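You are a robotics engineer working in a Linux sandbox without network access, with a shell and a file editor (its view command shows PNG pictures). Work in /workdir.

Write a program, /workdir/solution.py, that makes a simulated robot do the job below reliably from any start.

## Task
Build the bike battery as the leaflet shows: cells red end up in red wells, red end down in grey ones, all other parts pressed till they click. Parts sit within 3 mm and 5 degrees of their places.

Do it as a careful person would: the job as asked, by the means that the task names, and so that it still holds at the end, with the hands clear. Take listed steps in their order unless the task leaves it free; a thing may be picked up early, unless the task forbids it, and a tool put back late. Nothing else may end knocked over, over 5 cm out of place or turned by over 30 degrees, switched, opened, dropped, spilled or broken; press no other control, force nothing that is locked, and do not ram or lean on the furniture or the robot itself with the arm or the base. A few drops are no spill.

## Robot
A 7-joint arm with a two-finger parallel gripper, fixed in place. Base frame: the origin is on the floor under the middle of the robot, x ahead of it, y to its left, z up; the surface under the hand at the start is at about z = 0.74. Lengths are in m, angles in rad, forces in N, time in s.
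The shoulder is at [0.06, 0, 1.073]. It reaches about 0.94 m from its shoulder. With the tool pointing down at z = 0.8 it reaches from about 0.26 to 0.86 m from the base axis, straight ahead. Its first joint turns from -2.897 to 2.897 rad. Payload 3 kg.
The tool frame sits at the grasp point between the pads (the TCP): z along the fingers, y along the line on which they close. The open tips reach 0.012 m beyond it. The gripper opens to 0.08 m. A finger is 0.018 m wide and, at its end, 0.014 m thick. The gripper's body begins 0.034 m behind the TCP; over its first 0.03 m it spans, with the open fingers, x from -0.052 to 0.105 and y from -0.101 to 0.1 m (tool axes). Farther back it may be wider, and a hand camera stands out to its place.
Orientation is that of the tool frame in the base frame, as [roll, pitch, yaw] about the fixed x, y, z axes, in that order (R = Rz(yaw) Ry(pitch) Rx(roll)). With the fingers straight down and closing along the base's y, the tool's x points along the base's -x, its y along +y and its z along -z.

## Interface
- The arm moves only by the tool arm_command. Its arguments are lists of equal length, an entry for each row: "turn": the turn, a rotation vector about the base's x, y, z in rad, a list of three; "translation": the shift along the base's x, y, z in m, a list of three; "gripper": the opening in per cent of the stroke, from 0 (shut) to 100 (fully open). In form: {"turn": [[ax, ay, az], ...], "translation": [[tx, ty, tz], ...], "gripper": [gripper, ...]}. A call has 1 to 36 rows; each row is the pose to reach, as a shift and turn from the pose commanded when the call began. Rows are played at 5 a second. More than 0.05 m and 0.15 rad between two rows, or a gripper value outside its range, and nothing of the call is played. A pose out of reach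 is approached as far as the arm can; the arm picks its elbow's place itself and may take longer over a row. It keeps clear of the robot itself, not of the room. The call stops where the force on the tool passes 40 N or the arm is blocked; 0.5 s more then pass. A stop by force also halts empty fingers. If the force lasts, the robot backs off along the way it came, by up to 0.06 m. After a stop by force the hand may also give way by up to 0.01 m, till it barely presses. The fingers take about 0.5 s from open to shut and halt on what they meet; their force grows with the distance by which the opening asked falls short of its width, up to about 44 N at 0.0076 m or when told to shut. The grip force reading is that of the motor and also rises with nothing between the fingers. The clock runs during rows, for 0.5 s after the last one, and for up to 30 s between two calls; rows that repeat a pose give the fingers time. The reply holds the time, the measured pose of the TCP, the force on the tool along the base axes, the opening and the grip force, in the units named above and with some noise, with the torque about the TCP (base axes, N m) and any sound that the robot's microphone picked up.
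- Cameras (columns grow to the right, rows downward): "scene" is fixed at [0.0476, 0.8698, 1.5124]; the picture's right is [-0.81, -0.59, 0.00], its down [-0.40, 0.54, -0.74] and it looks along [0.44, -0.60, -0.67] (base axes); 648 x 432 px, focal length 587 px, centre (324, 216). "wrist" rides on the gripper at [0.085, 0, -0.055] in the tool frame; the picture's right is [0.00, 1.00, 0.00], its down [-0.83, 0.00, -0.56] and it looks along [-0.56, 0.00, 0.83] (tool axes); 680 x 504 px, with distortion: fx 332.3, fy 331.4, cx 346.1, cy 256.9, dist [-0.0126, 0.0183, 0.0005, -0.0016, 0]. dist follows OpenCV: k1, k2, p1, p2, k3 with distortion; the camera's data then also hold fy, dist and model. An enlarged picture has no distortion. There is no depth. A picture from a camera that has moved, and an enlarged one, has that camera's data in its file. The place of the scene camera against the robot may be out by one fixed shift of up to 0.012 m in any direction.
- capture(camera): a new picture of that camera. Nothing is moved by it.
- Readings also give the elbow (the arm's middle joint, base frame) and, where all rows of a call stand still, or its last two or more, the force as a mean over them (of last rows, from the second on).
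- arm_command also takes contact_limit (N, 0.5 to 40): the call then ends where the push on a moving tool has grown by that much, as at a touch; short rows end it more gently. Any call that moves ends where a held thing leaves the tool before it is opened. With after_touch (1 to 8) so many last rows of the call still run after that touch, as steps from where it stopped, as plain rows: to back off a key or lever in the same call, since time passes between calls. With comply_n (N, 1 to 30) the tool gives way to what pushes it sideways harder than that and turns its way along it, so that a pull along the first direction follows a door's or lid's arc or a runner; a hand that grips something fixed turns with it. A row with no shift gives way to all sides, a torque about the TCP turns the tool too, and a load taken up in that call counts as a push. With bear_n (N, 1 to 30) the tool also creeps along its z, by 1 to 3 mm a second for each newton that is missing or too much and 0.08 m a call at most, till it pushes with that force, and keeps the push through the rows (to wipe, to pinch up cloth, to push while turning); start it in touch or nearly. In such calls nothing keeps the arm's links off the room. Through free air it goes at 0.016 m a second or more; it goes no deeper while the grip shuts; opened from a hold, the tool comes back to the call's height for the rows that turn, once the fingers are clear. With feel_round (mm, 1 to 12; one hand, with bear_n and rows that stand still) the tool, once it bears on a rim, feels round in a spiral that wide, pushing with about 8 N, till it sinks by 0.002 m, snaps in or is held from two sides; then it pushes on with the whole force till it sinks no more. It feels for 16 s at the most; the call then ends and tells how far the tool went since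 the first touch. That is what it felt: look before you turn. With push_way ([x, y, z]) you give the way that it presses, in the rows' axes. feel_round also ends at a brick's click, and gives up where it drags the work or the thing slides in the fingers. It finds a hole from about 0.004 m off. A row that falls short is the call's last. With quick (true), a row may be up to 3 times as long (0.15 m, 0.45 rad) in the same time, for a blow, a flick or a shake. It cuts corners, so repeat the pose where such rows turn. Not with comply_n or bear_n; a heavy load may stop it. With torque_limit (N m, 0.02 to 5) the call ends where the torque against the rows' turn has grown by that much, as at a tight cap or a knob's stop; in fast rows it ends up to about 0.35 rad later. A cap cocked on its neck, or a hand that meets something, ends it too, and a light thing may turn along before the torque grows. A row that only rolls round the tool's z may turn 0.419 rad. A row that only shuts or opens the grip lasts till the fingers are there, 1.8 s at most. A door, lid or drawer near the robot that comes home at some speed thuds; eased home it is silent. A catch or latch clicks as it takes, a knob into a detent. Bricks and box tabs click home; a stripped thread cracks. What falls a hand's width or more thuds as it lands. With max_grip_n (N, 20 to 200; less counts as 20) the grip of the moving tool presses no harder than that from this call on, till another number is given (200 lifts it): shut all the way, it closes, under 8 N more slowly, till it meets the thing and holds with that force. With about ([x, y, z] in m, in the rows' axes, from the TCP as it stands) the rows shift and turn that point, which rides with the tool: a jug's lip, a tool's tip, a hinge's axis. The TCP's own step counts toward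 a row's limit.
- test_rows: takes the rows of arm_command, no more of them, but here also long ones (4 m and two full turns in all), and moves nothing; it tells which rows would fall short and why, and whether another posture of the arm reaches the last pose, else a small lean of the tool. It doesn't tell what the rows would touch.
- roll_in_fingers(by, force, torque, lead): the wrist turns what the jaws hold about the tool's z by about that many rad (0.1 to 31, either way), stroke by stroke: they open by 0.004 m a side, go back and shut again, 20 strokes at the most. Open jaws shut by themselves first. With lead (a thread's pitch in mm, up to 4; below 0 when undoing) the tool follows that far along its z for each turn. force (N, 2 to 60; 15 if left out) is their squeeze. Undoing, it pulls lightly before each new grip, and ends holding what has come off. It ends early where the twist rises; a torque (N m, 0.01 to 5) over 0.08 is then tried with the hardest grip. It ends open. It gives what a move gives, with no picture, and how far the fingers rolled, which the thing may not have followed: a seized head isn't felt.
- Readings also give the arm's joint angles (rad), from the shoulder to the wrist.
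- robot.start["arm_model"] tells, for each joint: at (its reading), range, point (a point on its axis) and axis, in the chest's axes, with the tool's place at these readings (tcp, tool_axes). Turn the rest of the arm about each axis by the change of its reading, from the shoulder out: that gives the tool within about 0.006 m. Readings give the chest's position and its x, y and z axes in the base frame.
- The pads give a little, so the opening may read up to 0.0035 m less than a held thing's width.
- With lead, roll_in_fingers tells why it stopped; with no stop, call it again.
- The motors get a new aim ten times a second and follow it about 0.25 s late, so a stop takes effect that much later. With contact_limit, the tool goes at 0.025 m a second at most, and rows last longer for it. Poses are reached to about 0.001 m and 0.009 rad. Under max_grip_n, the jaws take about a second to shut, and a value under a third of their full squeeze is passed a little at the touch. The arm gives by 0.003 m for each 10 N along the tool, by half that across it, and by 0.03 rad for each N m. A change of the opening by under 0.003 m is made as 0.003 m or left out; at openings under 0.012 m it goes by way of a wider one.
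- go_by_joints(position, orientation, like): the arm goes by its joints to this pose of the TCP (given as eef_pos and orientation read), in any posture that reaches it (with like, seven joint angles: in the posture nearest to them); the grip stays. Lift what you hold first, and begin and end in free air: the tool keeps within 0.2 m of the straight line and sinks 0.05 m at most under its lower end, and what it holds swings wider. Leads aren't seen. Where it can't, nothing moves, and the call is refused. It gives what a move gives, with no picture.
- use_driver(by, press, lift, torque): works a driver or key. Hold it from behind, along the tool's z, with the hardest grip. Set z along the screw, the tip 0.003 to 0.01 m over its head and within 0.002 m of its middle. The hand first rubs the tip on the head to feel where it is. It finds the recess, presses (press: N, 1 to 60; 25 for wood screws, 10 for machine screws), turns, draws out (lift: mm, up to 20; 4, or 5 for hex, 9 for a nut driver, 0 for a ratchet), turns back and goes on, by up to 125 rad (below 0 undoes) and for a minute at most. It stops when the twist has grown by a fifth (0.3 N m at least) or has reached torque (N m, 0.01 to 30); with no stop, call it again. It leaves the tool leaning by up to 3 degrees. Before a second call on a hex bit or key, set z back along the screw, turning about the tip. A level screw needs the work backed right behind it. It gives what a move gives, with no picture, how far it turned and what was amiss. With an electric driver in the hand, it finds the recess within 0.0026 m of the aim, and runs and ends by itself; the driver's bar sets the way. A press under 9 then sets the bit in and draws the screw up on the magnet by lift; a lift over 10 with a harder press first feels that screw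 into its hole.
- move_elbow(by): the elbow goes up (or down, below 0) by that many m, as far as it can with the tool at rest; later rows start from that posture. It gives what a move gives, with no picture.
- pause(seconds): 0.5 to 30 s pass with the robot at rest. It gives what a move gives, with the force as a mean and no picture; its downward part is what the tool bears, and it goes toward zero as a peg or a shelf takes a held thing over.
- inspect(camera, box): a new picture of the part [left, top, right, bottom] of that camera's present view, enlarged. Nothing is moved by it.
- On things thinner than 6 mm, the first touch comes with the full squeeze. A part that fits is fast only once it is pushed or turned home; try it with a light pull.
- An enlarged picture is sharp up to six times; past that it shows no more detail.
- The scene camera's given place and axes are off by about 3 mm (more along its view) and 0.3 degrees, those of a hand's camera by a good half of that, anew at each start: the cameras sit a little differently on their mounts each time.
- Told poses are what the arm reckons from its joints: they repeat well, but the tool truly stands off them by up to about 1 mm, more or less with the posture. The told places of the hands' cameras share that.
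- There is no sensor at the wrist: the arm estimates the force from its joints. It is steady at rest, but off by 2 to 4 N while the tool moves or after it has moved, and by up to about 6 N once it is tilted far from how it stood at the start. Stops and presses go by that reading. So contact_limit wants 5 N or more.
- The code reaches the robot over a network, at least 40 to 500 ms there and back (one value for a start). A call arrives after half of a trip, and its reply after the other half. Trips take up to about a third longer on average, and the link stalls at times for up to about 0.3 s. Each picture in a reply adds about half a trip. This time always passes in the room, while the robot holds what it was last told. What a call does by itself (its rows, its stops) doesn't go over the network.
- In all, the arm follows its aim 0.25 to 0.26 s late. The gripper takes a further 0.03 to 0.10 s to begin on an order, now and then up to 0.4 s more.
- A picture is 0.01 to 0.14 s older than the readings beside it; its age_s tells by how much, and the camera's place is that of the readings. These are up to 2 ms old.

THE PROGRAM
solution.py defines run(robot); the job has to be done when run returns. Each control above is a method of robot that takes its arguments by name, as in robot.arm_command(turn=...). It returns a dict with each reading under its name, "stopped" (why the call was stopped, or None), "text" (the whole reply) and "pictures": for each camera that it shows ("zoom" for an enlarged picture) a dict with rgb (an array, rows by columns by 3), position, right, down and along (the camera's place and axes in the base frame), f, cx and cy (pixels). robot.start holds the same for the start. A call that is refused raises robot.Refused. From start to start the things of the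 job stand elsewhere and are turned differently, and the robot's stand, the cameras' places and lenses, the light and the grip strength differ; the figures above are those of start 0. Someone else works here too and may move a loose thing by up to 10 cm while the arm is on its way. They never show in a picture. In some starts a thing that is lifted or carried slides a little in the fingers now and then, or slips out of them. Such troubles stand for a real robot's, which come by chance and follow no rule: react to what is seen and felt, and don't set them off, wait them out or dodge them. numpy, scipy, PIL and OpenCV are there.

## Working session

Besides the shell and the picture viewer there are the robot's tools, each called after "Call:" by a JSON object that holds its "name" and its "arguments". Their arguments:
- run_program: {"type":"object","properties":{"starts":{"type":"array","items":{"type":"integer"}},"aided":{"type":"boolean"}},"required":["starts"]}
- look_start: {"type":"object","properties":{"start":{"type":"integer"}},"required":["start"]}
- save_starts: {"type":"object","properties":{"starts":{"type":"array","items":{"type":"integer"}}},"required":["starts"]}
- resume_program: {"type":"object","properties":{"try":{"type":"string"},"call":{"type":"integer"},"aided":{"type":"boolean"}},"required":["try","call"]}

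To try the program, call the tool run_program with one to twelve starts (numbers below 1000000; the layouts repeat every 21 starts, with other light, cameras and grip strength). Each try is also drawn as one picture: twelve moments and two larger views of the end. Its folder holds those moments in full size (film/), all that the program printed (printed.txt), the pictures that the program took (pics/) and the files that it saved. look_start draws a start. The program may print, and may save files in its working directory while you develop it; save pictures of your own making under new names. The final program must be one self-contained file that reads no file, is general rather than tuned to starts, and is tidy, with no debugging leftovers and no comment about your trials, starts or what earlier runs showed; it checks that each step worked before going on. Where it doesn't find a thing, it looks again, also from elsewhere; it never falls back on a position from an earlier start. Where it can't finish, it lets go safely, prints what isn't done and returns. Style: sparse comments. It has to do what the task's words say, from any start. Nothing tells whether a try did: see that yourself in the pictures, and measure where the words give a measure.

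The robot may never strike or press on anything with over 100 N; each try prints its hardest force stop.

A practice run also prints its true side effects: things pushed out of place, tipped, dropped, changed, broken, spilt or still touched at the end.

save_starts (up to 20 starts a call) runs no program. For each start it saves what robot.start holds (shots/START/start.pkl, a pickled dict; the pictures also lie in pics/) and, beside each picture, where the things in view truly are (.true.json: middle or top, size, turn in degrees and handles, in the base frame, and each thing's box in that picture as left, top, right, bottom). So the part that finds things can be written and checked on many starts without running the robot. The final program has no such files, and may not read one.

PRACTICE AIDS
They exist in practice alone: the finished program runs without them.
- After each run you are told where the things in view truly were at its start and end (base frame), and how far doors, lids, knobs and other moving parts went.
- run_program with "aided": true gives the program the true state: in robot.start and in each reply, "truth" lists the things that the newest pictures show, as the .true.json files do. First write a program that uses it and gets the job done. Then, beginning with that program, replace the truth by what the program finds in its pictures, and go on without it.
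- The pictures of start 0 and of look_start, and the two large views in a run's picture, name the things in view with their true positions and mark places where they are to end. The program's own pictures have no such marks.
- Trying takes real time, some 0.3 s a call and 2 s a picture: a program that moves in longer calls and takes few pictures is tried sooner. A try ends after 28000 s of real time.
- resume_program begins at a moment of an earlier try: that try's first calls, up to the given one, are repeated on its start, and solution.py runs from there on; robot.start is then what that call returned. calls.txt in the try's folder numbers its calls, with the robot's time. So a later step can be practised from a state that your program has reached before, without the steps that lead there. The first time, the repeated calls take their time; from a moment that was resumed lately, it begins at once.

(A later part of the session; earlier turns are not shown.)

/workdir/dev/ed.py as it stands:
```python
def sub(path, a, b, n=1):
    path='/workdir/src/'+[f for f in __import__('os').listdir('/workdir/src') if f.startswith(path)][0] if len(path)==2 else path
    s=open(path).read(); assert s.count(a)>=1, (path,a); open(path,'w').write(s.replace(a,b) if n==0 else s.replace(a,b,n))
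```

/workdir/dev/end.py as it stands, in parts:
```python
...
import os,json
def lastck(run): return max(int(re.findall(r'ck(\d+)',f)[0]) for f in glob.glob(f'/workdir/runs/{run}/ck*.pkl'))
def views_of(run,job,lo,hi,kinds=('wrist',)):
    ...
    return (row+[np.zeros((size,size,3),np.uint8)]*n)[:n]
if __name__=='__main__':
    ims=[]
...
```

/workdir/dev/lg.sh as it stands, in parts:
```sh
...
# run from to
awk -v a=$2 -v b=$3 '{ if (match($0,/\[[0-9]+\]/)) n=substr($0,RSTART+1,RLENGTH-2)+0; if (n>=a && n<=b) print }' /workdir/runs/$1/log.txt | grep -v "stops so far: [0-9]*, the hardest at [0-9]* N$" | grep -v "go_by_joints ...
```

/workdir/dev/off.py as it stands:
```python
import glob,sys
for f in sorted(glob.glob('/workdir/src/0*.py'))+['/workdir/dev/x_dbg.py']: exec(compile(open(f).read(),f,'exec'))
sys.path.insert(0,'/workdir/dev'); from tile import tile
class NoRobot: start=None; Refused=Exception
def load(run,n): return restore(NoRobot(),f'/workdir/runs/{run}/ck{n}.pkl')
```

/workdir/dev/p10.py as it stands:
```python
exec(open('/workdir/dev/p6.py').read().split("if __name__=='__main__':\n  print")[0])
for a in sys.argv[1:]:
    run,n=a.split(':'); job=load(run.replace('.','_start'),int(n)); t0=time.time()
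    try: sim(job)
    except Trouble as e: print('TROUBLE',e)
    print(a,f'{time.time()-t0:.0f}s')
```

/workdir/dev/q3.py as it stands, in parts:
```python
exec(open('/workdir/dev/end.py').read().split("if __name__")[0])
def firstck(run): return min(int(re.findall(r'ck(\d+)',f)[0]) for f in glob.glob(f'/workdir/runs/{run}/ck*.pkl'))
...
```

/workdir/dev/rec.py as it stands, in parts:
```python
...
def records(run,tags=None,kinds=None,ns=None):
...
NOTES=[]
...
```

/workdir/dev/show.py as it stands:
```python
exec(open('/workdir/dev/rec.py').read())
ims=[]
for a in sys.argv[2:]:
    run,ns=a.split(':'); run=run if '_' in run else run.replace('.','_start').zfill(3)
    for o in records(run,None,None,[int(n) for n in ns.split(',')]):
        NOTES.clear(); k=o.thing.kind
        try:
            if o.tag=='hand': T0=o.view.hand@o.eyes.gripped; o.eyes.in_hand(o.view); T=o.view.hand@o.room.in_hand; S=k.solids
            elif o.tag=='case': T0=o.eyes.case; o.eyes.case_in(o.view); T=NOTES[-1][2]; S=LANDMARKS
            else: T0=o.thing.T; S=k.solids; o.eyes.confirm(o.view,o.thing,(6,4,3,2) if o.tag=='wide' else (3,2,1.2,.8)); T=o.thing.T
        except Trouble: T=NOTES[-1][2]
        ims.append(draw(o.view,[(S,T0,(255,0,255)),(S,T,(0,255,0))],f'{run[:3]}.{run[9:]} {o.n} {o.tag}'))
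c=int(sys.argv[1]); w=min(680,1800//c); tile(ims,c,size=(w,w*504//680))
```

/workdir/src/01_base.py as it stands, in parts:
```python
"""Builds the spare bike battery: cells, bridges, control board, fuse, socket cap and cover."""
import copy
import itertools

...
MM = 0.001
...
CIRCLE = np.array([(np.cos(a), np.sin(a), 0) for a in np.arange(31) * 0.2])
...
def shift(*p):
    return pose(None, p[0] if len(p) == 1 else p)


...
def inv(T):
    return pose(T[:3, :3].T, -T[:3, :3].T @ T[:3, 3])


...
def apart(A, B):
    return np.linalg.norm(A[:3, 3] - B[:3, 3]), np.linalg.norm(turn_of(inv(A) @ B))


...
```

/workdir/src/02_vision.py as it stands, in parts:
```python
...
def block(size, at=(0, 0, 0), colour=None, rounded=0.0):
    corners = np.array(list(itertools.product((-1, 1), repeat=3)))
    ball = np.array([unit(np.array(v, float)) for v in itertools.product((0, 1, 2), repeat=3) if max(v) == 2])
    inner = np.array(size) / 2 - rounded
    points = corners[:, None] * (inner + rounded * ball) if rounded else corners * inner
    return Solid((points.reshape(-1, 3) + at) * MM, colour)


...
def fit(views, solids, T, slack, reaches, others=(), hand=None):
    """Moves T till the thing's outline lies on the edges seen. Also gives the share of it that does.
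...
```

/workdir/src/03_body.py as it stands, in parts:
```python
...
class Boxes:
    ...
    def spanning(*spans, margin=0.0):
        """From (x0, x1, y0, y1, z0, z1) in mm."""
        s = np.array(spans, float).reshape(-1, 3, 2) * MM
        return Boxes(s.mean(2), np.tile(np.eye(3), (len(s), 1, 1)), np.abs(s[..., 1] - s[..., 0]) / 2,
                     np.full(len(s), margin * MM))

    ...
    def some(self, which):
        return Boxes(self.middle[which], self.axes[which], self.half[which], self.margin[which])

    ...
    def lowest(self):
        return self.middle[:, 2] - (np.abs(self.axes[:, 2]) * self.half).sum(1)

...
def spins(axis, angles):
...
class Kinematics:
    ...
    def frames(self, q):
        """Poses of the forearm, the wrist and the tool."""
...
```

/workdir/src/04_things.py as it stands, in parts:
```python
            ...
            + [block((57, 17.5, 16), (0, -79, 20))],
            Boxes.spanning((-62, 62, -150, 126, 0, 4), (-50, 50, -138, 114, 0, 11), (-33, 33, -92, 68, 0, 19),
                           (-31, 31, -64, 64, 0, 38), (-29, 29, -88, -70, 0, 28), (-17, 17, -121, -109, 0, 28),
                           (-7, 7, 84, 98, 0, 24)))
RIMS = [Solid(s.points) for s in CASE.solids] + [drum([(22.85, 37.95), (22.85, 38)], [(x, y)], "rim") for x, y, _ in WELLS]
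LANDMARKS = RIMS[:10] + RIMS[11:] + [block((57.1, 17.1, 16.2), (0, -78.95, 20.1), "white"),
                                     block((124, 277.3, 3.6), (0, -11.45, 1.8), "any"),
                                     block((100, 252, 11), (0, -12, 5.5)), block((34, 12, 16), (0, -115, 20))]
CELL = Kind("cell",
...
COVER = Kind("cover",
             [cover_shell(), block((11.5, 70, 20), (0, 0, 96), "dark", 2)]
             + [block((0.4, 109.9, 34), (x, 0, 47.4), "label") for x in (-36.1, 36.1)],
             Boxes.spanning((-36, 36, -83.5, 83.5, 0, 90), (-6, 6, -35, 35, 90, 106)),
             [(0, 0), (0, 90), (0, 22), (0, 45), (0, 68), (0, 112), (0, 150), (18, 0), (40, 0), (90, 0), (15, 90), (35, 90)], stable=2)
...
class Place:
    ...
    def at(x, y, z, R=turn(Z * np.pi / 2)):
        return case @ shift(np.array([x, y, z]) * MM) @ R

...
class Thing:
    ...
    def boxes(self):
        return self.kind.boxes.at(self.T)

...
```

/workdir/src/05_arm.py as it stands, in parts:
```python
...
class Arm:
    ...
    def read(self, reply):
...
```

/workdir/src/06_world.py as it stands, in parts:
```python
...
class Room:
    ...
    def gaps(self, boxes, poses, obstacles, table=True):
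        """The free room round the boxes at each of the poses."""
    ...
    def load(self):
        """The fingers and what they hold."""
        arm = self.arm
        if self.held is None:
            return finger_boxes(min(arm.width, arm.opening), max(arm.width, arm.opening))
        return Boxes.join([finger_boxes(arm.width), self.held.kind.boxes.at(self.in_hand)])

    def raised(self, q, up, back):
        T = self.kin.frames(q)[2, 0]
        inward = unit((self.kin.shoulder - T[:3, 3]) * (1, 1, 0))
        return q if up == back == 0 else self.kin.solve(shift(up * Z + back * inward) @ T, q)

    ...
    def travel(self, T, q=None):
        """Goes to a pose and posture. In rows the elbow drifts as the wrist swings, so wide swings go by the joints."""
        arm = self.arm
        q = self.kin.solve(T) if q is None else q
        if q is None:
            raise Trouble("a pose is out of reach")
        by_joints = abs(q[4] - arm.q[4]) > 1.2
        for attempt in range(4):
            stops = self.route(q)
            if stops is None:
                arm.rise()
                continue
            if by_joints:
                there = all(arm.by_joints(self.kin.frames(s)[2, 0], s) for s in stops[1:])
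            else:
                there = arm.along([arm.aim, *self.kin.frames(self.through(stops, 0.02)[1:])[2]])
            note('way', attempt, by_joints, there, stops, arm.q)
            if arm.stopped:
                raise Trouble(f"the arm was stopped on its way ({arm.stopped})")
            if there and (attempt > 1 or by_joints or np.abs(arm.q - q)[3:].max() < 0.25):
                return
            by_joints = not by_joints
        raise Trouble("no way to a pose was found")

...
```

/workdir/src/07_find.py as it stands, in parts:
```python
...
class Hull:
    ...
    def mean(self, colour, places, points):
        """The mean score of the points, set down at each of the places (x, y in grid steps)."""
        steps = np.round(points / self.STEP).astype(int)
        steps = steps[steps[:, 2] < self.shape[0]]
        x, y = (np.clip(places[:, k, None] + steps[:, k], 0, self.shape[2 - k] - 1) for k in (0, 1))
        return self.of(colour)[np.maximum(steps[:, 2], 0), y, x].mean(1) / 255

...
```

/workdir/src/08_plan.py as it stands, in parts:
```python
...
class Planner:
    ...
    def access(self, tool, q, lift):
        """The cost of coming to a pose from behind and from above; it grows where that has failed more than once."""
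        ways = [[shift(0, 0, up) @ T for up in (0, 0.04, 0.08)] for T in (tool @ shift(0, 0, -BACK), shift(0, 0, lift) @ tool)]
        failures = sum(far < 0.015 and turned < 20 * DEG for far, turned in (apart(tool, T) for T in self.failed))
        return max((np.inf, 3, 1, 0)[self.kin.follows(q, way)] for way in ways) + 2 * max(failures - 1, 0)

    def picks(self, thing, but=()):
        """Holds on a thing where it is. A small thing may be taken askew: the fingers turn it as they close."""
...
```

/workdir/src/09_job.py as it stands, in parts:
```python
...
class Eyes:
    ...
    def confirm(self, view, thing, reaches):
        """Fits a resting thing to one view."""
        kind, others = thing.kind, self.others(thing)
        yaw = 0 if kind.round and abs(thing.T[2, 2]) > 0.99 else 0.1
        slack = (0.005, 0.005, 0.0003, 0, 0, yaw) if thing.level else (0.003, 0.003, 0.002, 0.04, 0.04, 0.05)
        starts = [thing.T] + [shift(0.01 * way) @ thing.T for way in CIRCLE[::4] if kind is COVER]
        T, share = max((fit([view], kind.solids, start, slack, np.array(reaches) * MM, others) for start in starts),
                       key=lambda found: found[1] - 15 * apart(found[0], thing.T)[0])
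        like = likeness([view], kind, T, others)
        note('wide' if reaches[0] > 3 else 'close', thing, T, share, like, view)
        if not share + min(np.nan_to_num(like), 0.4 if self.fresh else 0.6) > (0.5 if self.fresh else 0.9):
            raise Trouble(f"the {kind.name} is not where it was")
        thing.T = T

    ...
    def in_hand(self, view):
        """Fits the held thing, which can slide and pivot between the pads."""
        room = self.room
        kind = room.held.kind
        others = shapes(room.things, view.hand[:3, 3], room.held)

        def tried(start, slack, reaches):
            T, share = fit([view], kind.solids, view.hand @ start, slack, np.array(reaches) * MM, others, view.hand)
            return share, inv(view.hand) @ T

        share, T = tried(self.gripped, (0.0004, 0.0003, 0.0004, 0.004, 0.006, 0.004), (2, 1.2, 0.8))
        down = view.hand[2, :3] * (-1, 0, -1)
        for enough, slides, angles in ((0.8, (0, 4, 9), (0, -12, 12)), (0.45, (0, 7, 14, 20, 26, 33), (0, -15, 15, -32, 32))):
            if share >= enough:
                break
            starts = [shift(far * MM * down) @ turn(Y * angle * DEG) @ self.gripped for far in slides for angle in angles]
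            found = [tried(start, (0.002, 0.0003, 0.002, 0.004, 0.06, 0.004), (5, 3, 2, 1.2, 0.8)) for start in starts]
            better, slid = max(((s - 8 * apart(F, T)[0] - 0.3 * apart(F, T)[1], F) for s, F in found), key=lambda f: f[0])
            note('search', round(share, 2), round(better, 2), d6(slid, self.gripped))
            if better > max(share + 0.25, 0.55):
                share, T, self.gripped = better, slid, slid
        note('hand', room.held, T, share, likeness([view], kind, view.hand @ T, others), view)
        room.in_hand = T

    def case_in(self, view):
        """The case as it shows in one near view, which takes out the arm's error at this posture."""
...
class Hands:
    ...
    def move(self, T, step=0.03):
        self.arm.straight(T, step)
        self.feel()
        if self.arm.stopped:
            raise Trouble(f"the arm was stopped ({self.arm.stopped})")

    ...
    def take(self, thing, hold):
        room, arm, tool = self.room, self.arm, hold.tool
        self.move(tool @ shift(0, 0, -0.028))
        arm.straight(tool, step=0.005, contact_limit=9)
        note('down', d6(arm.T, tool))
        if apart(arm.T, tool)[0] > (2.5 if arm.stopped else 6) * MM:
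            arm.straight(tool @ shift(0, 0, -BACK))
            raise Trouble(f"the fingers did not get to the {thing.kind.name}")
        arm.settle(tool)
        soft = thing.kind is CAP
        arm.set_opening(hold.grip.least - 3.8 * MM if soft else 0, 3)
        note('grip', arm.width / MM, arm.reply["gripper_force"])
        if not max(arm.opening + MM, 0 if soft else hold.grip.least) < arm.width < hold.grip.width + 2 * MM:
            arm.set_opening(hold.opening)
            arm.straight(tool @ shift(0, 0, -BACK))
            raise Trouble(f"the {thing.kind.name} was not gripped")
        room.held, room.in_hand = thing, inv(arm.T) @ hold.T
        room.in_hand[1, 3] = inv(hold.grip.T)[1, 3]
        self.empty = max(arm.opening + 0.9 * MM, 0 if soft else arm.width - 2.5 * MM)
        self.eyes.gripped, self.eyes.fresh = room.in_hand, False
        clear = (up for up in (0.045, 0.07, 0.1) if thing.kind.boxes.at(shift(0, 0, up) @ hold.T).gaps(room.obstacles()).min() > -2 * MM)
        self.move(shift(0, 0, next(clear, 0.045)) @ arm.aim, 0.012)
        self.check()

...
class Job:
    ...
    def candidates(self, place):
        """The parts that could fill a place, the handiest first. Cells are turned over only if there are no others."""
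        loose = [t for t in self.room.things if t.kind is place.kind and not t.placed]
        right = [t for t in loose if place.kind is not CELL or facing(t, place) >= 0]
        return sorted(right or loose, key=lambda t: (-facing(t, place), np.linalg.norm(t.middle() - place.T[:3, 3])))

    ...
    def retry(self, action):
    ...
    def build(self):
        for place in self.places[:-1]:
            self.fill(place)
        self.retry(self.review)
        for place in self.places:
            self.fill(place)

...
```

```bash
cd /workdir && export OMP_NUM_THREADS=1 OPENBLAS_NUM_THREADS=1 && cat > /tmp/e.py <<'E'
exec(open('/workdir/dev/ed.py').read())
sub('09','''        starts = [thing.T] + [shift(0.01 * way) @ thing.T for way in CIRCLE[::4] if kind is COVER]
        T, share = max((fit([view], kind.solids, start, slack, np.array(reaches) * MM, others) for start in starts),
                       key=lambda found: found[1] - 15 * apart(found[0], thing.T)[0])
''','''
        def tried(offset):
            return fit([view], kind.solids, shift(offset) @ thing.T, slack, np.array(reaches) * MM, others)

        T, share = tried(0 * X)
        if kind is COVER and share < 0.6 and reaches[0] > 3:
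            T, share = max([(T, share), *map(tried, 0.01 * CIRCLE[::4])], key=lambda f: f[1] - 15 * apart(f[0], thing.T)[0])
''')
sub('09','''            found = [tried(start, (0.002''','''            starts += [shift(far * MM * np.cross(down, Y)) @ self.gripped for far in (-12, -6, 6, 12) if share < 0.45]
            found = [tried(start, (0.002''')
sub('04','''Boxes.spanning((-62, 62, -150, 126, 0, 4), (-50, 50, -138, 114, 0, 11), (-33, 33, -92, 68, 0, 19),
                           (-31, 31, -64, 64, 0, 38), (-29, 29, -88, -70, 0, 28), (-17, 17, -121, -109, 0, 28),
                           (-7, 7, 84, 98, 0, 24)))''','''Boxes.spanning((-56, 56, -156.5, 132.5, 0, 6), (-35, 35, -155, 131, 0, 10), (-47, 47, -143, 119, 0, 12),
                           (-39, 39, -134, 110, 0, 14), (-33, 33, -92, 68, 0, 19), (-31, 31, -64, 64, 0, 38),
                           (-29, 29, -88, -70, 0, 28), (-17, 17, -121, -109, 0, 28), (-7, 7, 84, 98, 0, 24)))''')
sub('08','''+ 2 * max(failures - 1, 0)''','''+ 3 * max(failures - 1, 0) ** 2''')
E
python /tmp/e.py; python dev/show.py 3 035.53:565,567,574,576; cat > dev/q6.py <<'E'
exec(open('/workdir/dev/rec.py').read())
import os
core=LANDMARKS[:21]; rest=LANDMARKS[-1:]
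V={'old':LANDMARKS,
   'new':core+[block((111.6,288.8,6),(0,-12,3),"any"),block((93.8,261.8,12),(0,-12,6))]+rest,
   'none':core+[block((93.8,261.8,12),(0,-12,6))]+rest}
res={}
for run in ['035_start52','035_start53','035_start54','035_start65','029_start45','029_start46','028_start38','027_start30']:
    for o in records(run,('case',)):
        row=[]
        for k,L in V.items():
            LANDMARKS=L; NOTES.clear(); o.eyes.case_in(o.view); T,share=NOTES[-1][2:4]; row.append(np.r_[(inv(o.eyes.case)@T)[:3,3]/MM,share])
        res.setdefault(o.thing.kind.name,[]).append(row)
for k,r in res.items():
    r=np.array(r); print(k,len(r))
    for i,n in enumerate(V): print('  ',n,'mean',r[:,i].mean(0),'sd',r[:,i].std(0),'vs none rms',np.sqrt(((r[:,i]-r[:,2])**2).mean(0))[:3],'max',np.abs(r[:,i]-r[:,2]).max(0)[:3],'minshare %.2f'%r[:,i,3].min())
E
python dev/q6.py
```

```text
cell 80
   old mean [-0.09  0.17  0.05  0.64] sd [0.35 0.32 0.1  0.11] vs none rms [0.02 0.03 0.07] max [0.08 0.14 0.29] minshare 0.43
   new mean [-0.03  0.15  0.05  0.83] sd [0.22 0.29 0.12 0.08] vs none rms [0.24 0.12 0.11] max [0.59 0.45 0.25] minshare 0.66
   none mean [-0.08  0.18  0.1   0.75] sd [0.36 0.34 0.11 0.13] vs none rms [0. 0. 0.] max [0. 0. 0.] minshare 0.45
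bridge 40
   old mean [0.05 0.21 0.07 0.63] sd [0.46 0.34 0.13 0.12] vs none rms [0.04 0.02 0.04] max [0.21 0.12 0.13] minshare 0.34
   new mean [0.1  0.17 0.01 0.78] sd [0.26 0.37 0.17 0.09] vs none rms [0.31 0.21 0.14] max [0.76 0.74 0.4 ] minshare 0.56
   none mean [0.06 0.21 0.08 0.71] sd [0.46 0.35 0.15 0.15] vs none rms [0. 0. 0.] max [0. 0. 0.] minshare 0.34
control board 8
   old mean [-0.09  0.19 -0.06  0.45] sd [0.65 0.31 0.19 0.15] vs none rms [0.7  0.23 0.06] max [1.97 0.53 0.13] minshare 0.31
   new mean [ 0.16 -0.04 -0.16  0.75] sd [0.23 0.38 0.22 0.06] vs none rms [0.62 0.33 0.14] max [0.82 0.68 0.22] minshare 0.67
   none mean [ 0.16  0.19 -0.05  0.46] sd [0.74 0.28 0.19 0.16] vs none rms [0. 0. 0.] max [0. 0. 0.] minshare 0.31
fuse 8
   old mean [-0.05  0.12 -0.14  0.5 ] sd [0.56 0.37 0.34 0.15] vs none rms [0.61 0.39 0.16] max [1.68 0.86 0.31] minshare 0.26
   new mean [ 0.06  0.3  -0.1   0.72] sd [0.17 0.28 0.22 0.11] vs none rms [0.4  0.51 0.25] max [0.59 0.85 0.54] minshare 0.59
   none mean [ 0.19  0.34 -0.03  0.56] sd [0.48 0.44 0.32 0.24] vs none rms [0. 0. 0.] max [0. 0. 0.] minshare 0.24
socket cap 8
   old mean [0.11 0.08 0.16 0.86] sd [0.52 0.6  0.09 0.03] vs none rms [0.01 0.   0.01] max [0.02 0.01 0.02] minshare 0.80
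   new mean [0.11 0.08 0.15 0.89] sd [0.51 0.6  0.09 0.03] vs none rms [0.02 0.01 0.02] max [0.05 0.01 0.05] minshare 0.82
   none mean [0.12 0.08 0.16 0.89] sd [0.52 0.6  0.09 0.03] vs none rms [0. 0. 0.] max [0. 0. 0.] minshare 0.82
cover 8
   old mean [-0.17  0.   -0.02  0.07] sd [0.26 0.   0.03 0.2 ] vs none rms [0.31 0.   0.04] max [0.61 0.   0.08] minshare 0.00
   new mean [0.2  0.   0.08 0.95] sd [0.11 0.   0.08 0.08] vs none rms [0.22 0.   0.12] max [0.37 0.   0.18] minshare 0.78
   none mean [0. 0. 0. 0.] sd [0. 0. 0. 0.] vs none rms [0. 0. 0.] max [0. 0. 0.] minshare 0.00
```

View /workdir/v/a.png

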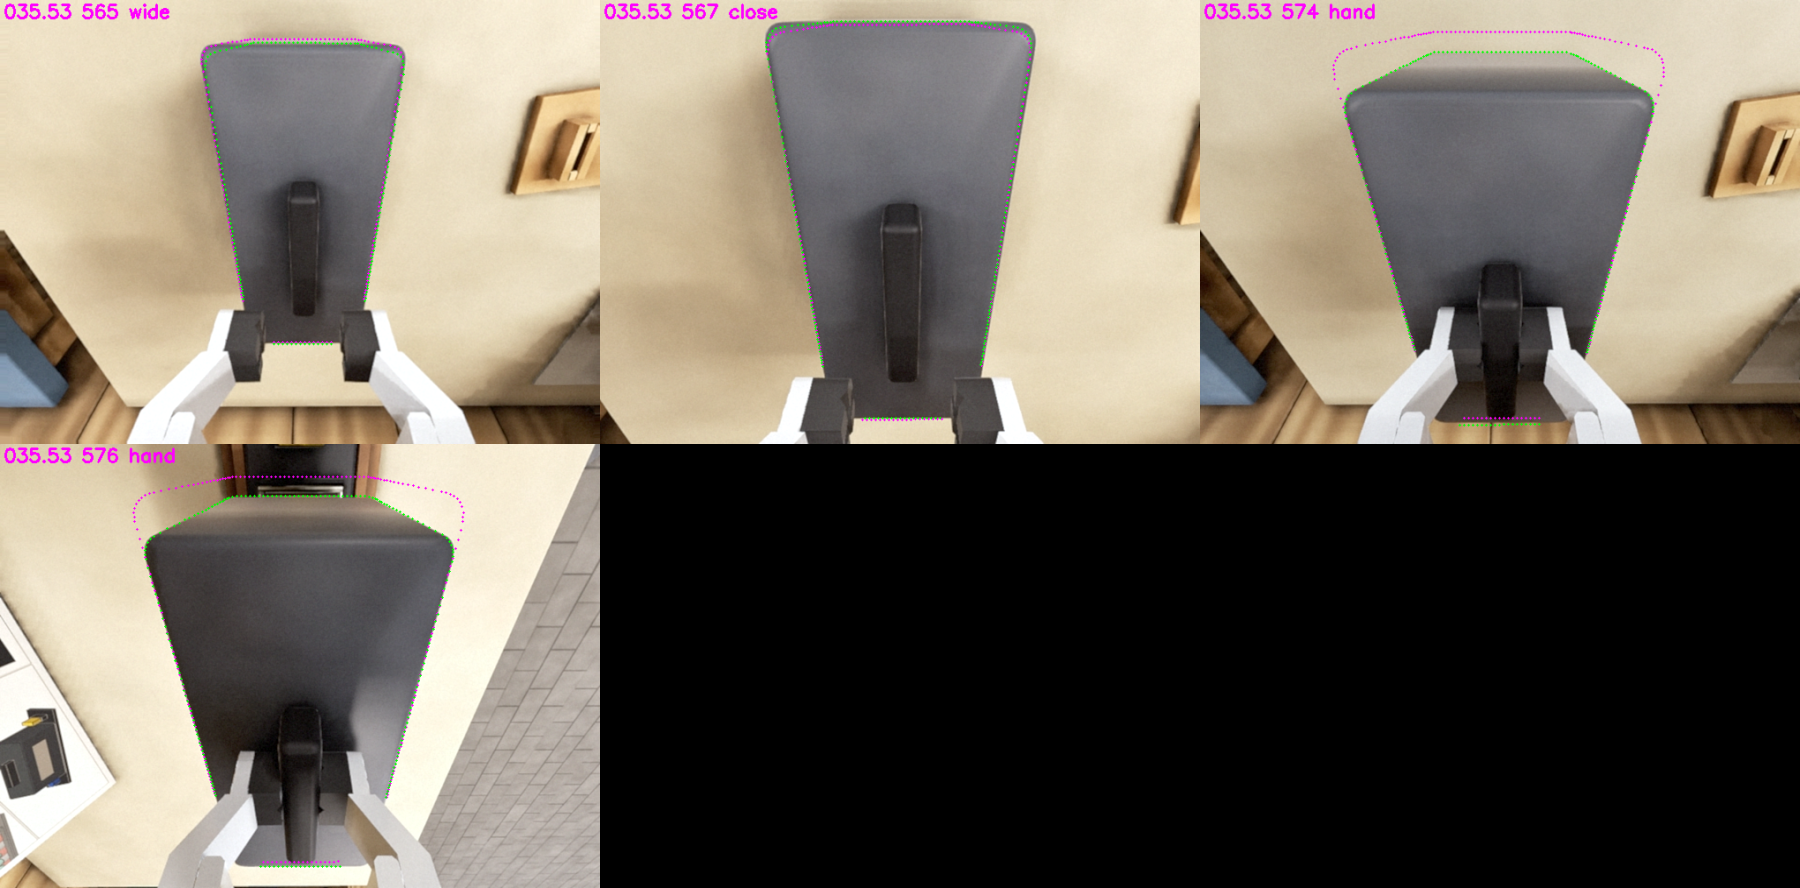

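```bash
cd /workdir && export OMP_NUM_THREADS=1 OPENBLAS_NUM_THREADS=1 && cat > /tmp/e.py <<'E'
exec(open('/workdir/dev/ed.py').read())
sub('04','''block((124, 277.3, 3.6), (0, -11.45, 1.8), "any"),
                                     block((100, 252, 11), (0, -12, 5.5)),''','''block((111.6, 288.8, 6), (0, -12, 3), "any"),
                                     block((93.8, 261.8, 12), (0, -12, 6)),''')
E
python /tmp/e.py; cat > dev/q8.py <<'E'
exec(open('/workdir/dev/end.py').read().split("if __name__")[0])
rows=[]
for run in sys.argv[1:]:
    run=run.replace('.','_start'); kin=load(run,lastck(run)).arm.kin
    with open(f'runs/{run}/ways.pkl','rb') as f:
        last=0
        while True:
            try: n,held,t,att,bj,there,stops,q=pickle.load(f)
            except EOFError: break
            a,b=stops[0],stops[-1]; F=kin.frames([b,q])
            el=lambda q:kin.shoulder+(spins(2,q[0])@spins(1,q[1])@spins(2,q[2]))@kin.upper
            rows.append((n,held,att,bj,there,*np.abs(b-a),np.linalg.norm(el(b)-el(q)),el(q)[2]-el(b)[2],np.abs(q-b)[3:].max()))
R=np.array(rows,float); first=R[(R[:,2]==0)]
print('travels',len(first),'by joints',first[:,3].sum(),'of them not there',(first[:,3]*(1-first[:,4])).sum())
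r=first[(first[:,3]==0)&(first[:,4]==1)]
for name,col,bins in (('dq5',9,(0,.2,.4,.6,.8,1,1.2)),('dq7',11,(0,.5,1,1.5,2,3,6)),('dq3',7,(0,.2,.4,.6,1,3))):
    for lo,hi in zip(bins,bins[1:]):
        s=r[(r[:,col]>=lo)&(r[:,col]<hi)]
        if len(s): print(name,lo,hi,len(s),'elbow off mean %.3f max %.3f lowest %.3f redo %.2f'%(s[:,12].mean(),s[:,12].max(),s[:,13].min(),(s[:,14]>0.25).mean()))
print(r[np.argsort(-r[:,12])[:10]])
E
python dev/q8.py 035.51 035.52 035.53 035.54 035.65
```

```text
travels 432 by joints 27.0 of them not there 1.0
dq5 0 0.2 282 elbow off mean 0.030 max 0.112 lowest -0.021 redo 0.18
dq5 0.2 0.4 76 elbow off mean 0.022 max 0.095 lowest -0.015 redo 0.16
dq5 0.4 0.6 28 elbow off mean 0.026 max 0.176 lowest -0.062 redo 0.18
dq5 0.6 0.8 4 elbow off mean 0.059 max 0.083 lowest -0.012 redo 0.50
dq5 0.8 1 7 elbow off mean 0.028 max 0.060 lowest -0.010 redo 0.14
dq5 1 1.2 4 elbow off mean 0.038 max 0.048 lowest -0.008 redo 0.25
dq7 0 0.5 135 elbow off mean 0.019 max 0.059 lowest -0.007 redo 0.07
dq7 0.5 1 89 elbow off mean 0.036 max 0.112 lowest -0.017 redo 0.13
dq7 1 1.5 41 elbow off mean 0.030 max 0.093 lowest -0.016 redo 0.29
dq7 1.5 2 43 elbow off mean 0.022 max 0.080 lowest -0.012 redo 0.19
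dq7 2 3 61 elbow off mean 0.035 max 0.095 lowest -0.021 redo 0.30
dq7 3 6 32 elbow off mean 0.044 max 0.176 lowest -0.062 redo 0.41
dq3 0 0.2 222 elbow off mean 0.027 max 0.176 lowest -0.062 redo 0.18
dq3 0.2 0.4 113 elbow off mean 0.028 max 0.092 lowest -0.021 redo 0.20
dq3 0.4 0.6 35 elbow off mean 0.040 max 0.093 lowest -0.016 redo 0.17
dq3 0.6 1 28 elbow off mean 0.028 max 0.066 lowest -0.007 redo 0.04
dq3 1 3 3 elbow off mean 0.055 max 0.059 lowest -0.006 redo 1.00
[[652.     0.     0.     0.     1.     0.66   0.     0.13   0.58   0.49   0.32   4.03   0.18  -0.06   1.19]
 [ 28.     0.     0.     0.     1.     0.82   0.44   0.2    0.37   0.01   0.09   0.63   0.11  -0.02   0.29]
 [ 28.     0.     0.     0.     1.     0.84   0.09   0.12   0.08   0.01   0.02   0.74   0.1   -0.01   0.27]
 [194.     1.     0.     0.     1.     0.43   0.56   0.     0.72   0.15   0.52   3.2    0.1   -0.02   0.4 ]
 [163.     1.     0.     0.     1.     0.44   0.53   0.03   0.7    0.26   0.41   2.17   0.1   -0.02   0.44]
 [515.     0.     0.     0.     1.     0.68   0.09   0.42   0.29   0.11   0.04   1.44   0.09  -0.02   0.49]
 [278.     0.     0.     0.     1.     0.17   0.46   0.02   0.63   0.     0.17   3.76   0.09  -0.02   0.52]
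 [103.     0.     0.     0.     1.     0.93   0.23   0.34   0.24   0.     0.     0.59   0.09  -0.01   0.28]
 [543.     0.     0.     0.     1.     0.68   0.09   0.42   0.3    0.12   0.05   1.43   0.09  -0.01   0.49]
 [ 31.     0.     0.     0.     1.     0.93   0.23   0.35   0.24   0.01   0.01   0.59   0.09  -0.01   0.27]]
```

```bash
cd /workdir && grep -n "DROP" runs/033_start36/log.txt; awk '/PLAN a bridge/{f=1} f' runs/033_start36/log.txt | grep -v "go_by_joints {} at.*| $" | sed 's/stops so far: [0-9]*, the hardest at [0-9]* N//' | grep -v "| *$" | grep -v " press \[" | cut -c1-170 | head -110
```

```text
143:DROP bridge [  0. -53. 123.]
151:DROP found bridge [ -2. -78.  37.] tilt 147 level False 0.55
158:DROP bridge [ -36. -104.  142.]
163:DROP found bridge [ -82. -148.   12.] tilt 0 level True 0.83
282:DROP found bridge [ -1. -90.  89.] tilt 2 level False 0.46
301:DROP found bridge [ -0. -64.  89.] tilt 1 level False 0.56
333:DROP found bridge [-1. 75. 21.] tilt 137 level False 0.45
377:DROP found bridge [ 2. 76. 25.] tilt 106 level False 0.43
415:DROP found bridge [12. 81. 34.] tilt 87 level False 0.22
[258] t=407 PLAN a bridge 0.6 w12 t15o8>t15o8 home=True from [-120.33  -30.75    0.  ]
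  [263] wide bridge moved [-0.22 -0.12 -0.04  0.    0.   -0.06] share 0.96 like 0.99
  [265] close bridge moved [-0.02 -0.22 -0.21  0.    0.    0.14] share 0.98 like 0.99
  [267] down [-0.33 -0.15 -0.04 -0.04 -0.08 -0.1 ]
  [268] grip 11.1 48.0
  [270] hand moved [-0.25  0.03  0.04 -0.02  0.09  0.03] share 0.96 like 0.84
DROP bridge [  0. -53. 123.]
Setback: the arm was stopped on its way (dropped).
DROP found bridge [ -2. -78.  37.] tilt 147 level False 0.55
[296] t=468 PLAN a bridge 0.0 w12 t0o8>t0o8 home=True from [-100.78 -158.15    0.  ]
  [298] wide bridge moved [-0.12  0.18  0.01  0.    0.   -0.02] share 1.00 like 1.00
  [300] close bridge moved [-0.07 -0.33 -0.09  0.    0.   -0.07] share 0.98 like 0.98
  [302] down [-0.17  0.24  0.12 -0.19  0.14  0.27]
  [305] grip 11.1 47.9
  [307] hand moved [-0.   -0.01  0.01  0.03  0.05 -0.04] share 1.00 like 0.98
DROP bridge [ -36. -104.  142.]
Setback: the arm was stopped on its way (dropped).
DROP found bridge [ -82. -148.   12.] tilt 0 level True 0.83
[330] t=550 PLAN a bridge 0.6 w18 t0o8>t0o8 home=True from [ -82.34 -147.73    0.  ]
  [332] wide bridge moved [ 0.2  -0.13 -0.02  0.    0.   -0.1 ] share 0.96 like 0.99
  [334] close bridge moved [-0.44 -0.21  0.06  0.    0.    0.07] share 1.00 like 1.00
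  [336] down [ 0.14 -0.   -0.7   0.02  0.03 -0.06]
  [339] grip 16.9 47.5
  [341] hand moved [-0.17 -0.02  0.39 -0.01  0.17 -0.01] share 1.00 like 0.96
  [346] hand moved [-0.13  0.03  0.41  0.    0.21  0.01] share 0.90 like 0.94
  [347] case [ 0.3   0.34 -0.03  0.    0.   -0.01] share 0.69
    [349] arm_command {'contact_limit': 7} at [  1.02 -51.42  97.74] F [0.9 0.1 0.4] w 16.9 | stopped in row 5: touch row's line, as far along as the tool got
  [349] touch [ 0.74  0.28  1.16 -0.06  0.09  0.23] [0.9 0.1 0.4]
    [354] arm_command {} at [  0.62 -51.52  96.34] F [-2.2 -1.1 21.5] w 16.9 | heard: snap
  [355] seated [-0.06  0.08 -0.24 -0.   -0.14  0.23] [4.3 0.4 2.9]
[357] t=616 PLAN a bridge 0.0 w12 t0o8>t0o8 home=True from [-157.32   79.98    0.  ]
  [359] wide bridge moved [ 0.06 -0.13 -0.04  0.    0.    0.11] share 1.00 like 1.00
  [361] close bridge moved [ 0.07 -0.2  -0.04  0.    0.   -0.03] share 1.00 like 0.98
  [363] down [-0.3   0.03  0.01  0.04 -0.35  0.  ]
  [365] grip 11.1 48.0
  [367] hand moved [-0.02 -0.    0.01 -0.01  0.05  0.01] share 0.98 like 1.00
  [369] hand moved [-0.09  0.    0.06 -0.01  0.04  0.02] share 0.91 like 0.82
  [370] case [-0.03  0.38  0.15  0.    0.    0.01] share 0.67
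    [373] arm_command {'contact_limit': 7} at [  0.04 -26.02  97.74] F [ 3.2 -0.6  3.1] w 11.1 | stopped in row 5: touch row's line, as far along as the tool got
  [373] touch [ 0.03 -0.07  0.82  0.25  0.35 -0.36] [ 3.2 -0.6  3.1]
    [379] arm_command {} at [  0.34 -26.02  96.54] F [ 1.3 -0.1 25.6] w 11.1 | heard: snap
  [380] seated [-0.07 -0.17 -0.38  0.02 -0.06 -0.36] [0.8 0.8 2.4]
[382] t=649 PLAN a bridge 0.0 w12 t0o8>t0o8 home=True from [ 134.4 -361.3    0. ]
  [384] wide bridge moved [-0.09 -0.28 -0.05  0.    0.    0.18] share 1.00 like 1.00
  [386] close bridge moved [ 0.19  0.09 -0.05  0.    0.    0.08] share 1.00 like 1.00
  [388] down [ 0.92  0.17  0.44 -0.36  0.06 -0.06]
  [391] grip 11.1 48.8
  [393] hand moved [-0.05  0.01  0.21 -0.02  0.04  0.02] share 0.95 like 0.92
  [395] hand moved [-0.03  0.    0.21 -0.03  0.04  0.03] share 0.98 like 0.86
  [396] case [-0.14  0.11 -0.14  0.    0.   -0.02] share 0.78
    [398] arm_command {'contact_limit': 7} at [ 0.16 -0.02 97.24] F [-0.1 -1.2  2.7] w 11.1 | stopped in row 5: touch row's line, as far along as the tool got
  [398] touch [ 0.29  0.03  1.12 -0.04 -0.09 -0.06] [-0.1 -1.2  2.7]
    [404] arm_command {} at [ 0.26  0.18 96.14] F [-3.8 -2.2 26.6] w 11.1 | heard: snap
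  [405] seated [ 0.19 -0.07  0.02  0.02 -0.32  0.05] [0.3 0.4 1.5]
[407] t=682 PLAN a bridge 0.0 w12 t0o8>t0o8 home=True from [ -44.21 -510.09    0.  ]
  [409] wide bridge moved [-0.18 -0.35  0.05  0.    0.    0.24] share 0.97 like 0.86
  [411] close bridge moved [-0.08  0.08 -0.09  0.    0.   -0.23] share 0.93 like 0.93
  [413] down [-0.21 -0.44 -0.12  0.18  0.14  0.14]
  [416] grip 11.1 47.7
  [418] hand moved [-0.19 -0.03  0.06 -0.03  0.04  0.06] share 0.84 like 0.81
  [420] hand moved [-0.23 -0.02  0.14 -0.06  0.01  0.08] share 0.99 like 0.82
  [421] case [ 0.07 -0.06 -0.03  0.    0.   -0.01] share 0.73
    [424] arm_command {'contact_limit': 7} at [ 0.27 25.88 97.74] F [-0.7 -1.5  0.9] w 11.1 | stopped in row 5: touch row's line, as far along as the tool got
  [424] touch [ 0.26  0.33  1.14 -0.13 -0.12 -0.15] [-0.7 -1.5  0.9]
    [430] arm_command {} at [ 0.37 25.68 96.34] F [-2.9 -2.1 25.8] w 11.1 | heard: snap
  [431] seated [ 0.16 -0.17 -0.16 -0.02 -0.29 -0.15] [1.4 0.8 0.6]
[433] t=719 PLAN a bridge 14.0 w62 t34o8>t8o8 home=False from [ -1.89 -71.69  46.94]
  [438] wide bridge moved [-0.85 -0.29 -0.79  1.7  -0.53 -0.73] share 0.88 like 0.93
  [440] close bridge moved [-0.14 -0.25 -0.01  0.19  0.18  0.23] share 0.68 like 0.79
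  [442] down [ 0.34  0.55  0.03 -0.08  0.24  0.09]
  [445] grip 61.5 48.1
  [447] hand moved [ 0.22  0.04 -0.34 -0.    0.25 -0.01] share 0.86 like 0.84
  [449] search 0.21 0.82 [ 0.02  0.03  0.77 -0.13  9.68  0.06]
  [449] hand moved [0. 0. 0. 0. 0. 0.] share 0.82 like 0.91
[449] t=768 PLAN again 11.5 w62 t1o8>t1o8 home=False from [ -17.28 -256.53   14.23]
  [451] search 0.79 0.79 [-0.02  0.    0.01 -0.05  0.02  0.02]
  [451] hand moved [-0.02 -0.    0.02 -0.05  0.08  0.02] share 0.79 like 0.86
    [453] arm_command {'contact_limit': 5} at [ -13.71 -259.01   18.34] F [-0.7  0.2  1.2] w 61.6 | stopped in row 7: touch row's line, as far along as the tool got
[455] t=808 PLAN a bridge 7.7 w12 t26o8>t46o8 home=False from [ -17.81 -256.63   14.23]
  [457] wide bridge moved [ 0.69 -0.28 -0.05 -0.    0.    0.1 ] share 0.53 like 0.53
  [459] close bridge moved [ 0.05  0.2  -0.07  0.    0.   -0.11] share 0.59 like 0.66
  [461] down [ 0.41 -0.04  0.06  0.17  0.02  0.21]
  [463] grip 11.1 48.1
  [465] hand moved [-0.16  0.13 -0.01  0.    0.07 -0.04] share 0.88 like 0.68
  [471] hand moved [-0.16  0.09  0.01  0.    0.03 -0.03] share 1.00 like 0.88
    [473] arm_command {'contact_limit': 5} at [ -14.31 -262.41   30.64] F [ 1.4 -2.5  1.3] w 11.1 | stopped in row 8: touch row's line, as far along as the tool got
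[475] t=868 PLAN a bridge 0.0 w12 t0o8>t0o8 home=True from [  -7.99 -262.29    0.24]
  [477] wide bridge moved [-3.88 -0.14 -0.05  0.   -0.   -0.09] share 1.00 like 0.99
  [479] close bridge moved [-0.41 -0.26 -0.14  0.   -0.   -0.  ] share 1.00 like 0.99
  [481] down [ 0.51  0.22  0.48 -0.37 -0.15  0.45]
  [484] grip 11.1 48.0
  [486] hand moved [-0.06 -0.01  0.29 -0.12  0.06  0.12] share 0.89 like 0.97
  [491] hand moved [-0.13  0.08  0.37 -0.18  0.03  0.16] share 1.00 like 0.87
  [492] case [ 0.05 -0.09 -0.32  0.    0.   -0.02] share 0.23
  [494] touch [-0.2   0.4  -3.42 -0.01 -0.01  0.1 ] [-1.   0.4  1.6]
  [495] seated [-0.1   0.4  -3.12 -0.01 -0.01  0.1 ] [-0.9  0.3  1.6]
Setback: the bridge did not click.
DROP found bridge [ -1. -90.  89.] tilt 2 level False 0.46
[525] t=939 PLAN a bridge 0.0 w12 t2o8>t0o8 home=True from [ -0.73 -90.11  77.68]
  [527] wide bridge moved [ 0.1   0.04  0.18 -0.3  -0.15  0.06] share 0.77 like 0.82
  [527] stranger True
  [529] close bridge moved [ 0.07 -0.15 -0.22 -0.54  0.27  0.12] share 0.95 like 0.91
  [531] down [ 0.13 -0.07  0.02 -0.03  0.13 -0.13]
  [532] grip 11.1 47.9
    [533] arm_command {} at [ -0.7  -89.12 146.34] F [-0.5 -0.1 -1. ] w 11.1 | heard: pop
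  [534] search 0.44 0.43 [-0.17 -0.02 -0.01  0.04  0.58 -0.03]
  [534] search 0.44 0.42 [-0.13 -0.03  0.04  0.05  1.37 -0.03]
  [534] hand moved [-0.21 -0.02 -0.06  0.04 -0.09 -0.03] share 0.44 like 0.87
  [536] hand moved [-0.21 -0.01 -0.05  0.02 -0.03 -0.02] share 1.00 like 0.84
  [537] case [-0.1   0.04 -0.26  0.    0.    0.01] share 0.22
```

```bash
cd /workdir && export OMP_NUM_THREADS=1 OPENBLAS_NUM_THREADS=1 && python dev/show.py 3 033.36:438,440,447,449,451,492; sed -n '440,452p' runs/033_start36/calls.txt
```

```text
440 756.2 s inspect
441 757.3 s arm_command
442 759.2 s arm_command
443 760.1 s arm_command
444 761.0 s arm_command
445 762.5 s arm_command
446 764.0 s arm_command
447 764.2 s inspect
448 768.3 s arm_command
449 768.5 s inspect
450 800.7 s arm_command
451 800.9 s inspect
452 803.0 s arm_command
```

View /workdir/v/a.png

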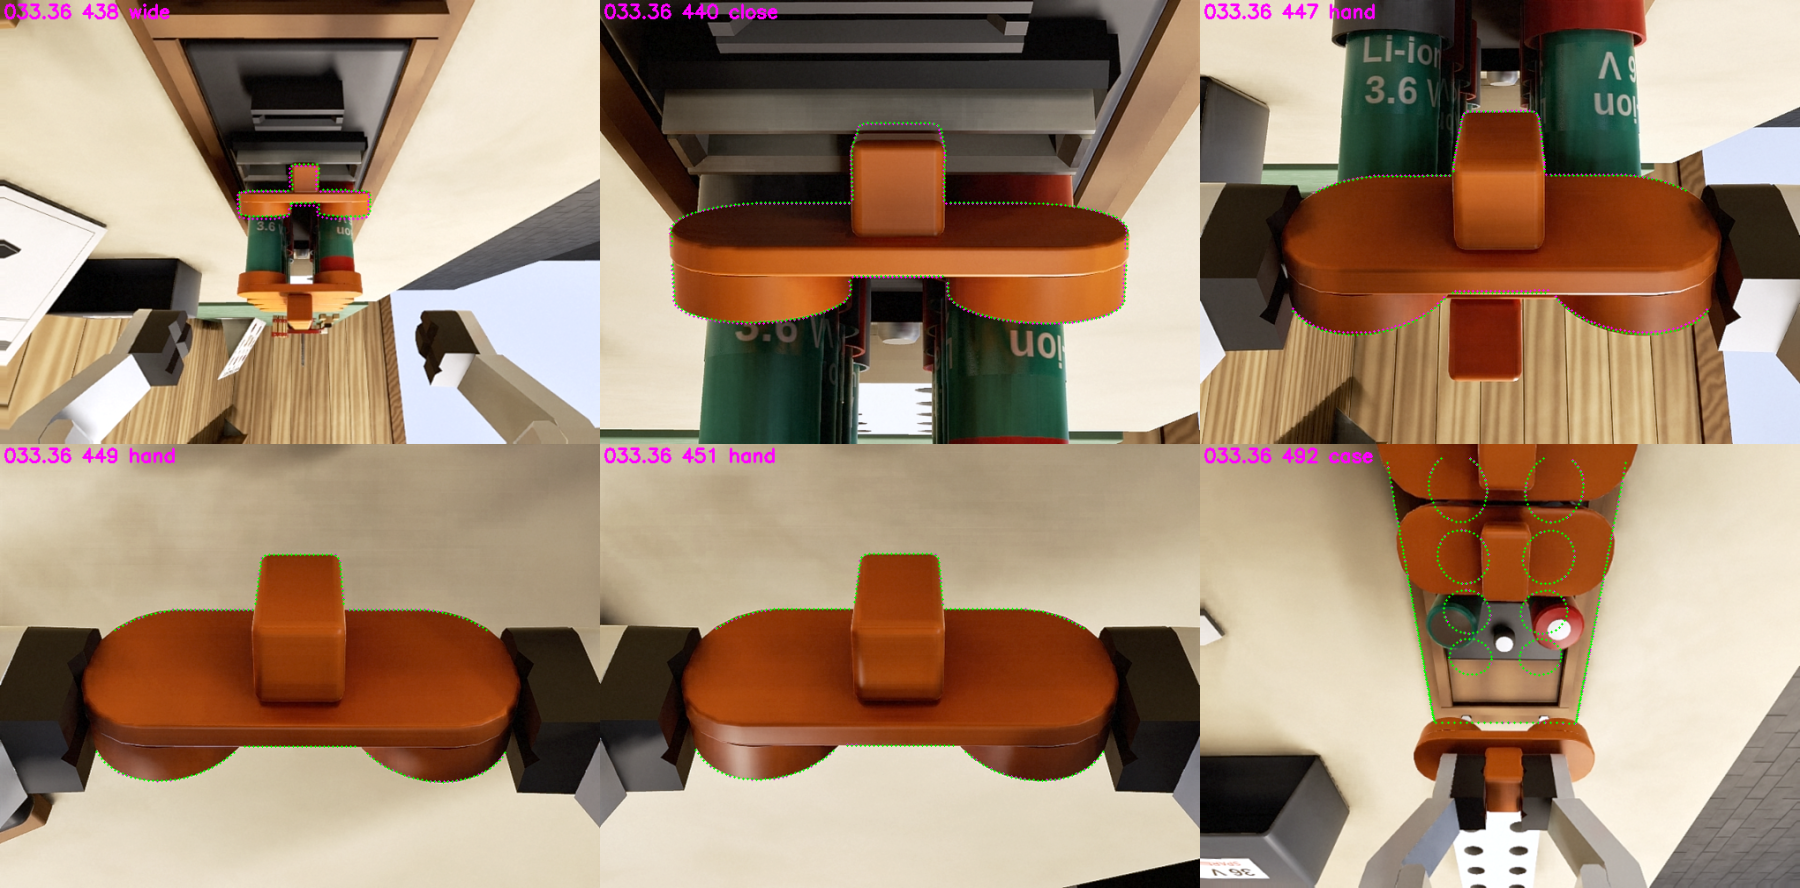

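```bash
cd /workdir && export OMP_NUM_THREADS=1 OPENBLAS_NUM_THREADS=1 && cat > /tmp/e.py <<'E'
exec(open('/workdir/dev/ed.py').read())
sub('09','''        clear = (up for up in (0.045, 0.07, 0.1) if thing.kind.boxes.at(shift(0, 0, up) @ hold.T).gaps(room.obstacles()).min() > -2 * MM)
        self.move(shift(0, 0, next(clear, 0.045)) @ arm.aim, 0.012)
''','''        self.move(shift(room.way_out()) @ arm.aim, 0.012)
''')
sub('06','''    def raised(self''','''    def way_out(self):
        """The lift that frees a thing just gripped. It goes aslant where another part overhangs the thing."""
        load, obstacles = self.load(), self.obstacles()

        def gap(way, among, first=0.25):
            return load.at([shift(k * way) @ self.arm.T for k in np.linspace(first, 1, 6)]).gaps(among).min()

        up = next((height for height in (0.045, 0.07, 0.1) if gap(height * Z, obstacles, 1) > -2 * MM), 0.045) * Z
        if gap(up, obstacles.some(obstacles.lowest() > self.table + 0.05)) > 0:
            return up
        aslant = max(up + 0.025 * CIRCLE, key=lambda way: gap(way, obstacles))
        return aslant if gap(aslant, obstacles) > -MM else up

    def raised(self''')
sub('06','''        by_joints = abs(q[4] - arm.q[4]) > 1.2
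''','''        by_joints = np.abs(q - arm.q)[[4, 6]] @ (1, 0.25) > 1.1
''')
E
python /tmp/e.py; cat > dev/q9.py <<'E'
exec(open('/workdir/dev/end.py').read().split("if __name__")[0])
for a in sys.argv[1:]:
  run,*ns=a.split(':'); run=run.replace('.','_start')
  for n in [int(x) for x in ns] or sorted(int(re.findall(r'ck(\d+)',f)[0]) for f in glob.glob(f'/workdir/runs/{run}/ck*.pkl')):
    job=load(run,n); room=job.room; place=next((p for p in job.places if p.thing is None),None)
    if place is None: continue
    for t in job.candidates(place)[:1]:
        hs=[h for h in job.planner.picks(t) if h.grip]
        if not hs: print(n,'none'); continue
        h=min(hs,key=lambda h:h.cost+h.grip.cost); room.held=t; room.in_hand=inv(h.grip.T); job.arm.T=h.tool; job.arm.width=h.grip.width
        print(n,t.kind.name,job.eyes.case[:3,:3].T@room.way_out()/MM,end='; ')
  print()
E
python dev/q9.py 033.36:433:296:330 035.53 035.51:514
```

```text
433 bridge [-12.27 -21.78  45.  ]; 296 bridge [ 0.  0. 45.]; 330 bridge [ 0.  0. 45.]; 
46 cell [ 0.  0. 45.]; 70 cell [ 0.  0. 45.]; 98 cell [ 0.  0. 45.]; 123 cell [ 0.  0. 45.]; 148 cell [ 0.  0. 45.]; 175 cell [ 0.  0. 45.]; 199 cell [ 0.  0. 45.]; 222 cell [ 0.  0. 45.]; 242 cell [ 0.  0. 45.]; 266 cell [ 0.  0. 45.]; 288 bridge [ 0.  0. 45.]; 310 bridge [ 0.  0. 45.]; 329 bridge [ 0.  0. 45.]; 356 bridge [ 0.  0. 45.]; 383 bridge [ 0.  0. 45.]; 407 bridge [ 0.  0. 45.]; 437 control board [ 0.  0. 45.]; 458 fuse [ 0.  0. 45.]; 486 socket cap [ 0.  0. 45.]; 520 cover [ 0.  0. 45.]; 543 cover [ 0.  0. 45.]; 563 cover [ 0.  0. 45.]; 
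514 socket cap [ 0.  0. 45.]; 
```

```bash
cd /workdir && export OMP_NUM_THREADS=1 OPENBLAS_NUM_THREADS=1 && head -20 src/01_base.py && cat > /tmp/e.py <<'E'
exec(open('/workdir/dev/ed.py').read())
sub('09','''        self.retry(self.review)
''','''        with contextlib.suppress(*self.setbacks):
            self.retry(self.review)
''')
sub('01','import copy\n','import contextlib\nimport copy\n')
E
python /tmp/e.py; python dev/p10.py 035.51:514; cat dev/res.sh; dev/res.sh 035_start51 514 0
```

```text
"""Builds the spare bike battery: cells, bridges, control board, fuse, socket cap and cover."""
import copy
import itertools

import cv2
import numpy as np
from scipy import ndimage
from scipy.spatial import ConvexHull
from scipy.spatial.transform import Rotation

MM = 0.001
DEG = np.pi / 180
X, Y, Z = np.eye(3)
CIRCLE = np.array([(np.cos(a), np.sin(a), 0) for a in np.arange(31) * 0.2])


class Trouble(Exception):
    """A step did not work out."""


[514] t=0 PLAN socket cap 15.6 w18 t7o3>t22o8 home=False from [ 85.54 119.32   9.95]
      -> [144.96  57.92   9.95] [-1.  0.  0.]
[514] t=0 PLAN socket cap 8.8 w20 t23o8>t35o8 home=False from [138.76  64.16   9.95]
      tipped 32
      -> [144.96  57.92   8.8 ] [ 0. -0.  1.]
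[514] t=0 PLAN socket cap 1.2 w20 t23o8>t23o8 home=True from [144.96  57.92   0.  ]
[514] t=0 PLAN cover 0.0 w12 t0o8>t0o8 home=True from [145.76 200.26   0.  ]
035.51:514 141s
#!/bin/sh
# res.sh RUN CALL SURVEY_FIRST [extra files]
cd /workdir; printf "RESUME='$1'; CALL=$2; SURVEY_FIRST=$3\n" > /tmp/res.py; shift 3; ./build.sh dev/x_dbg.py dev/x1.py dev/x7.py /tmp/res.py "$@"
```

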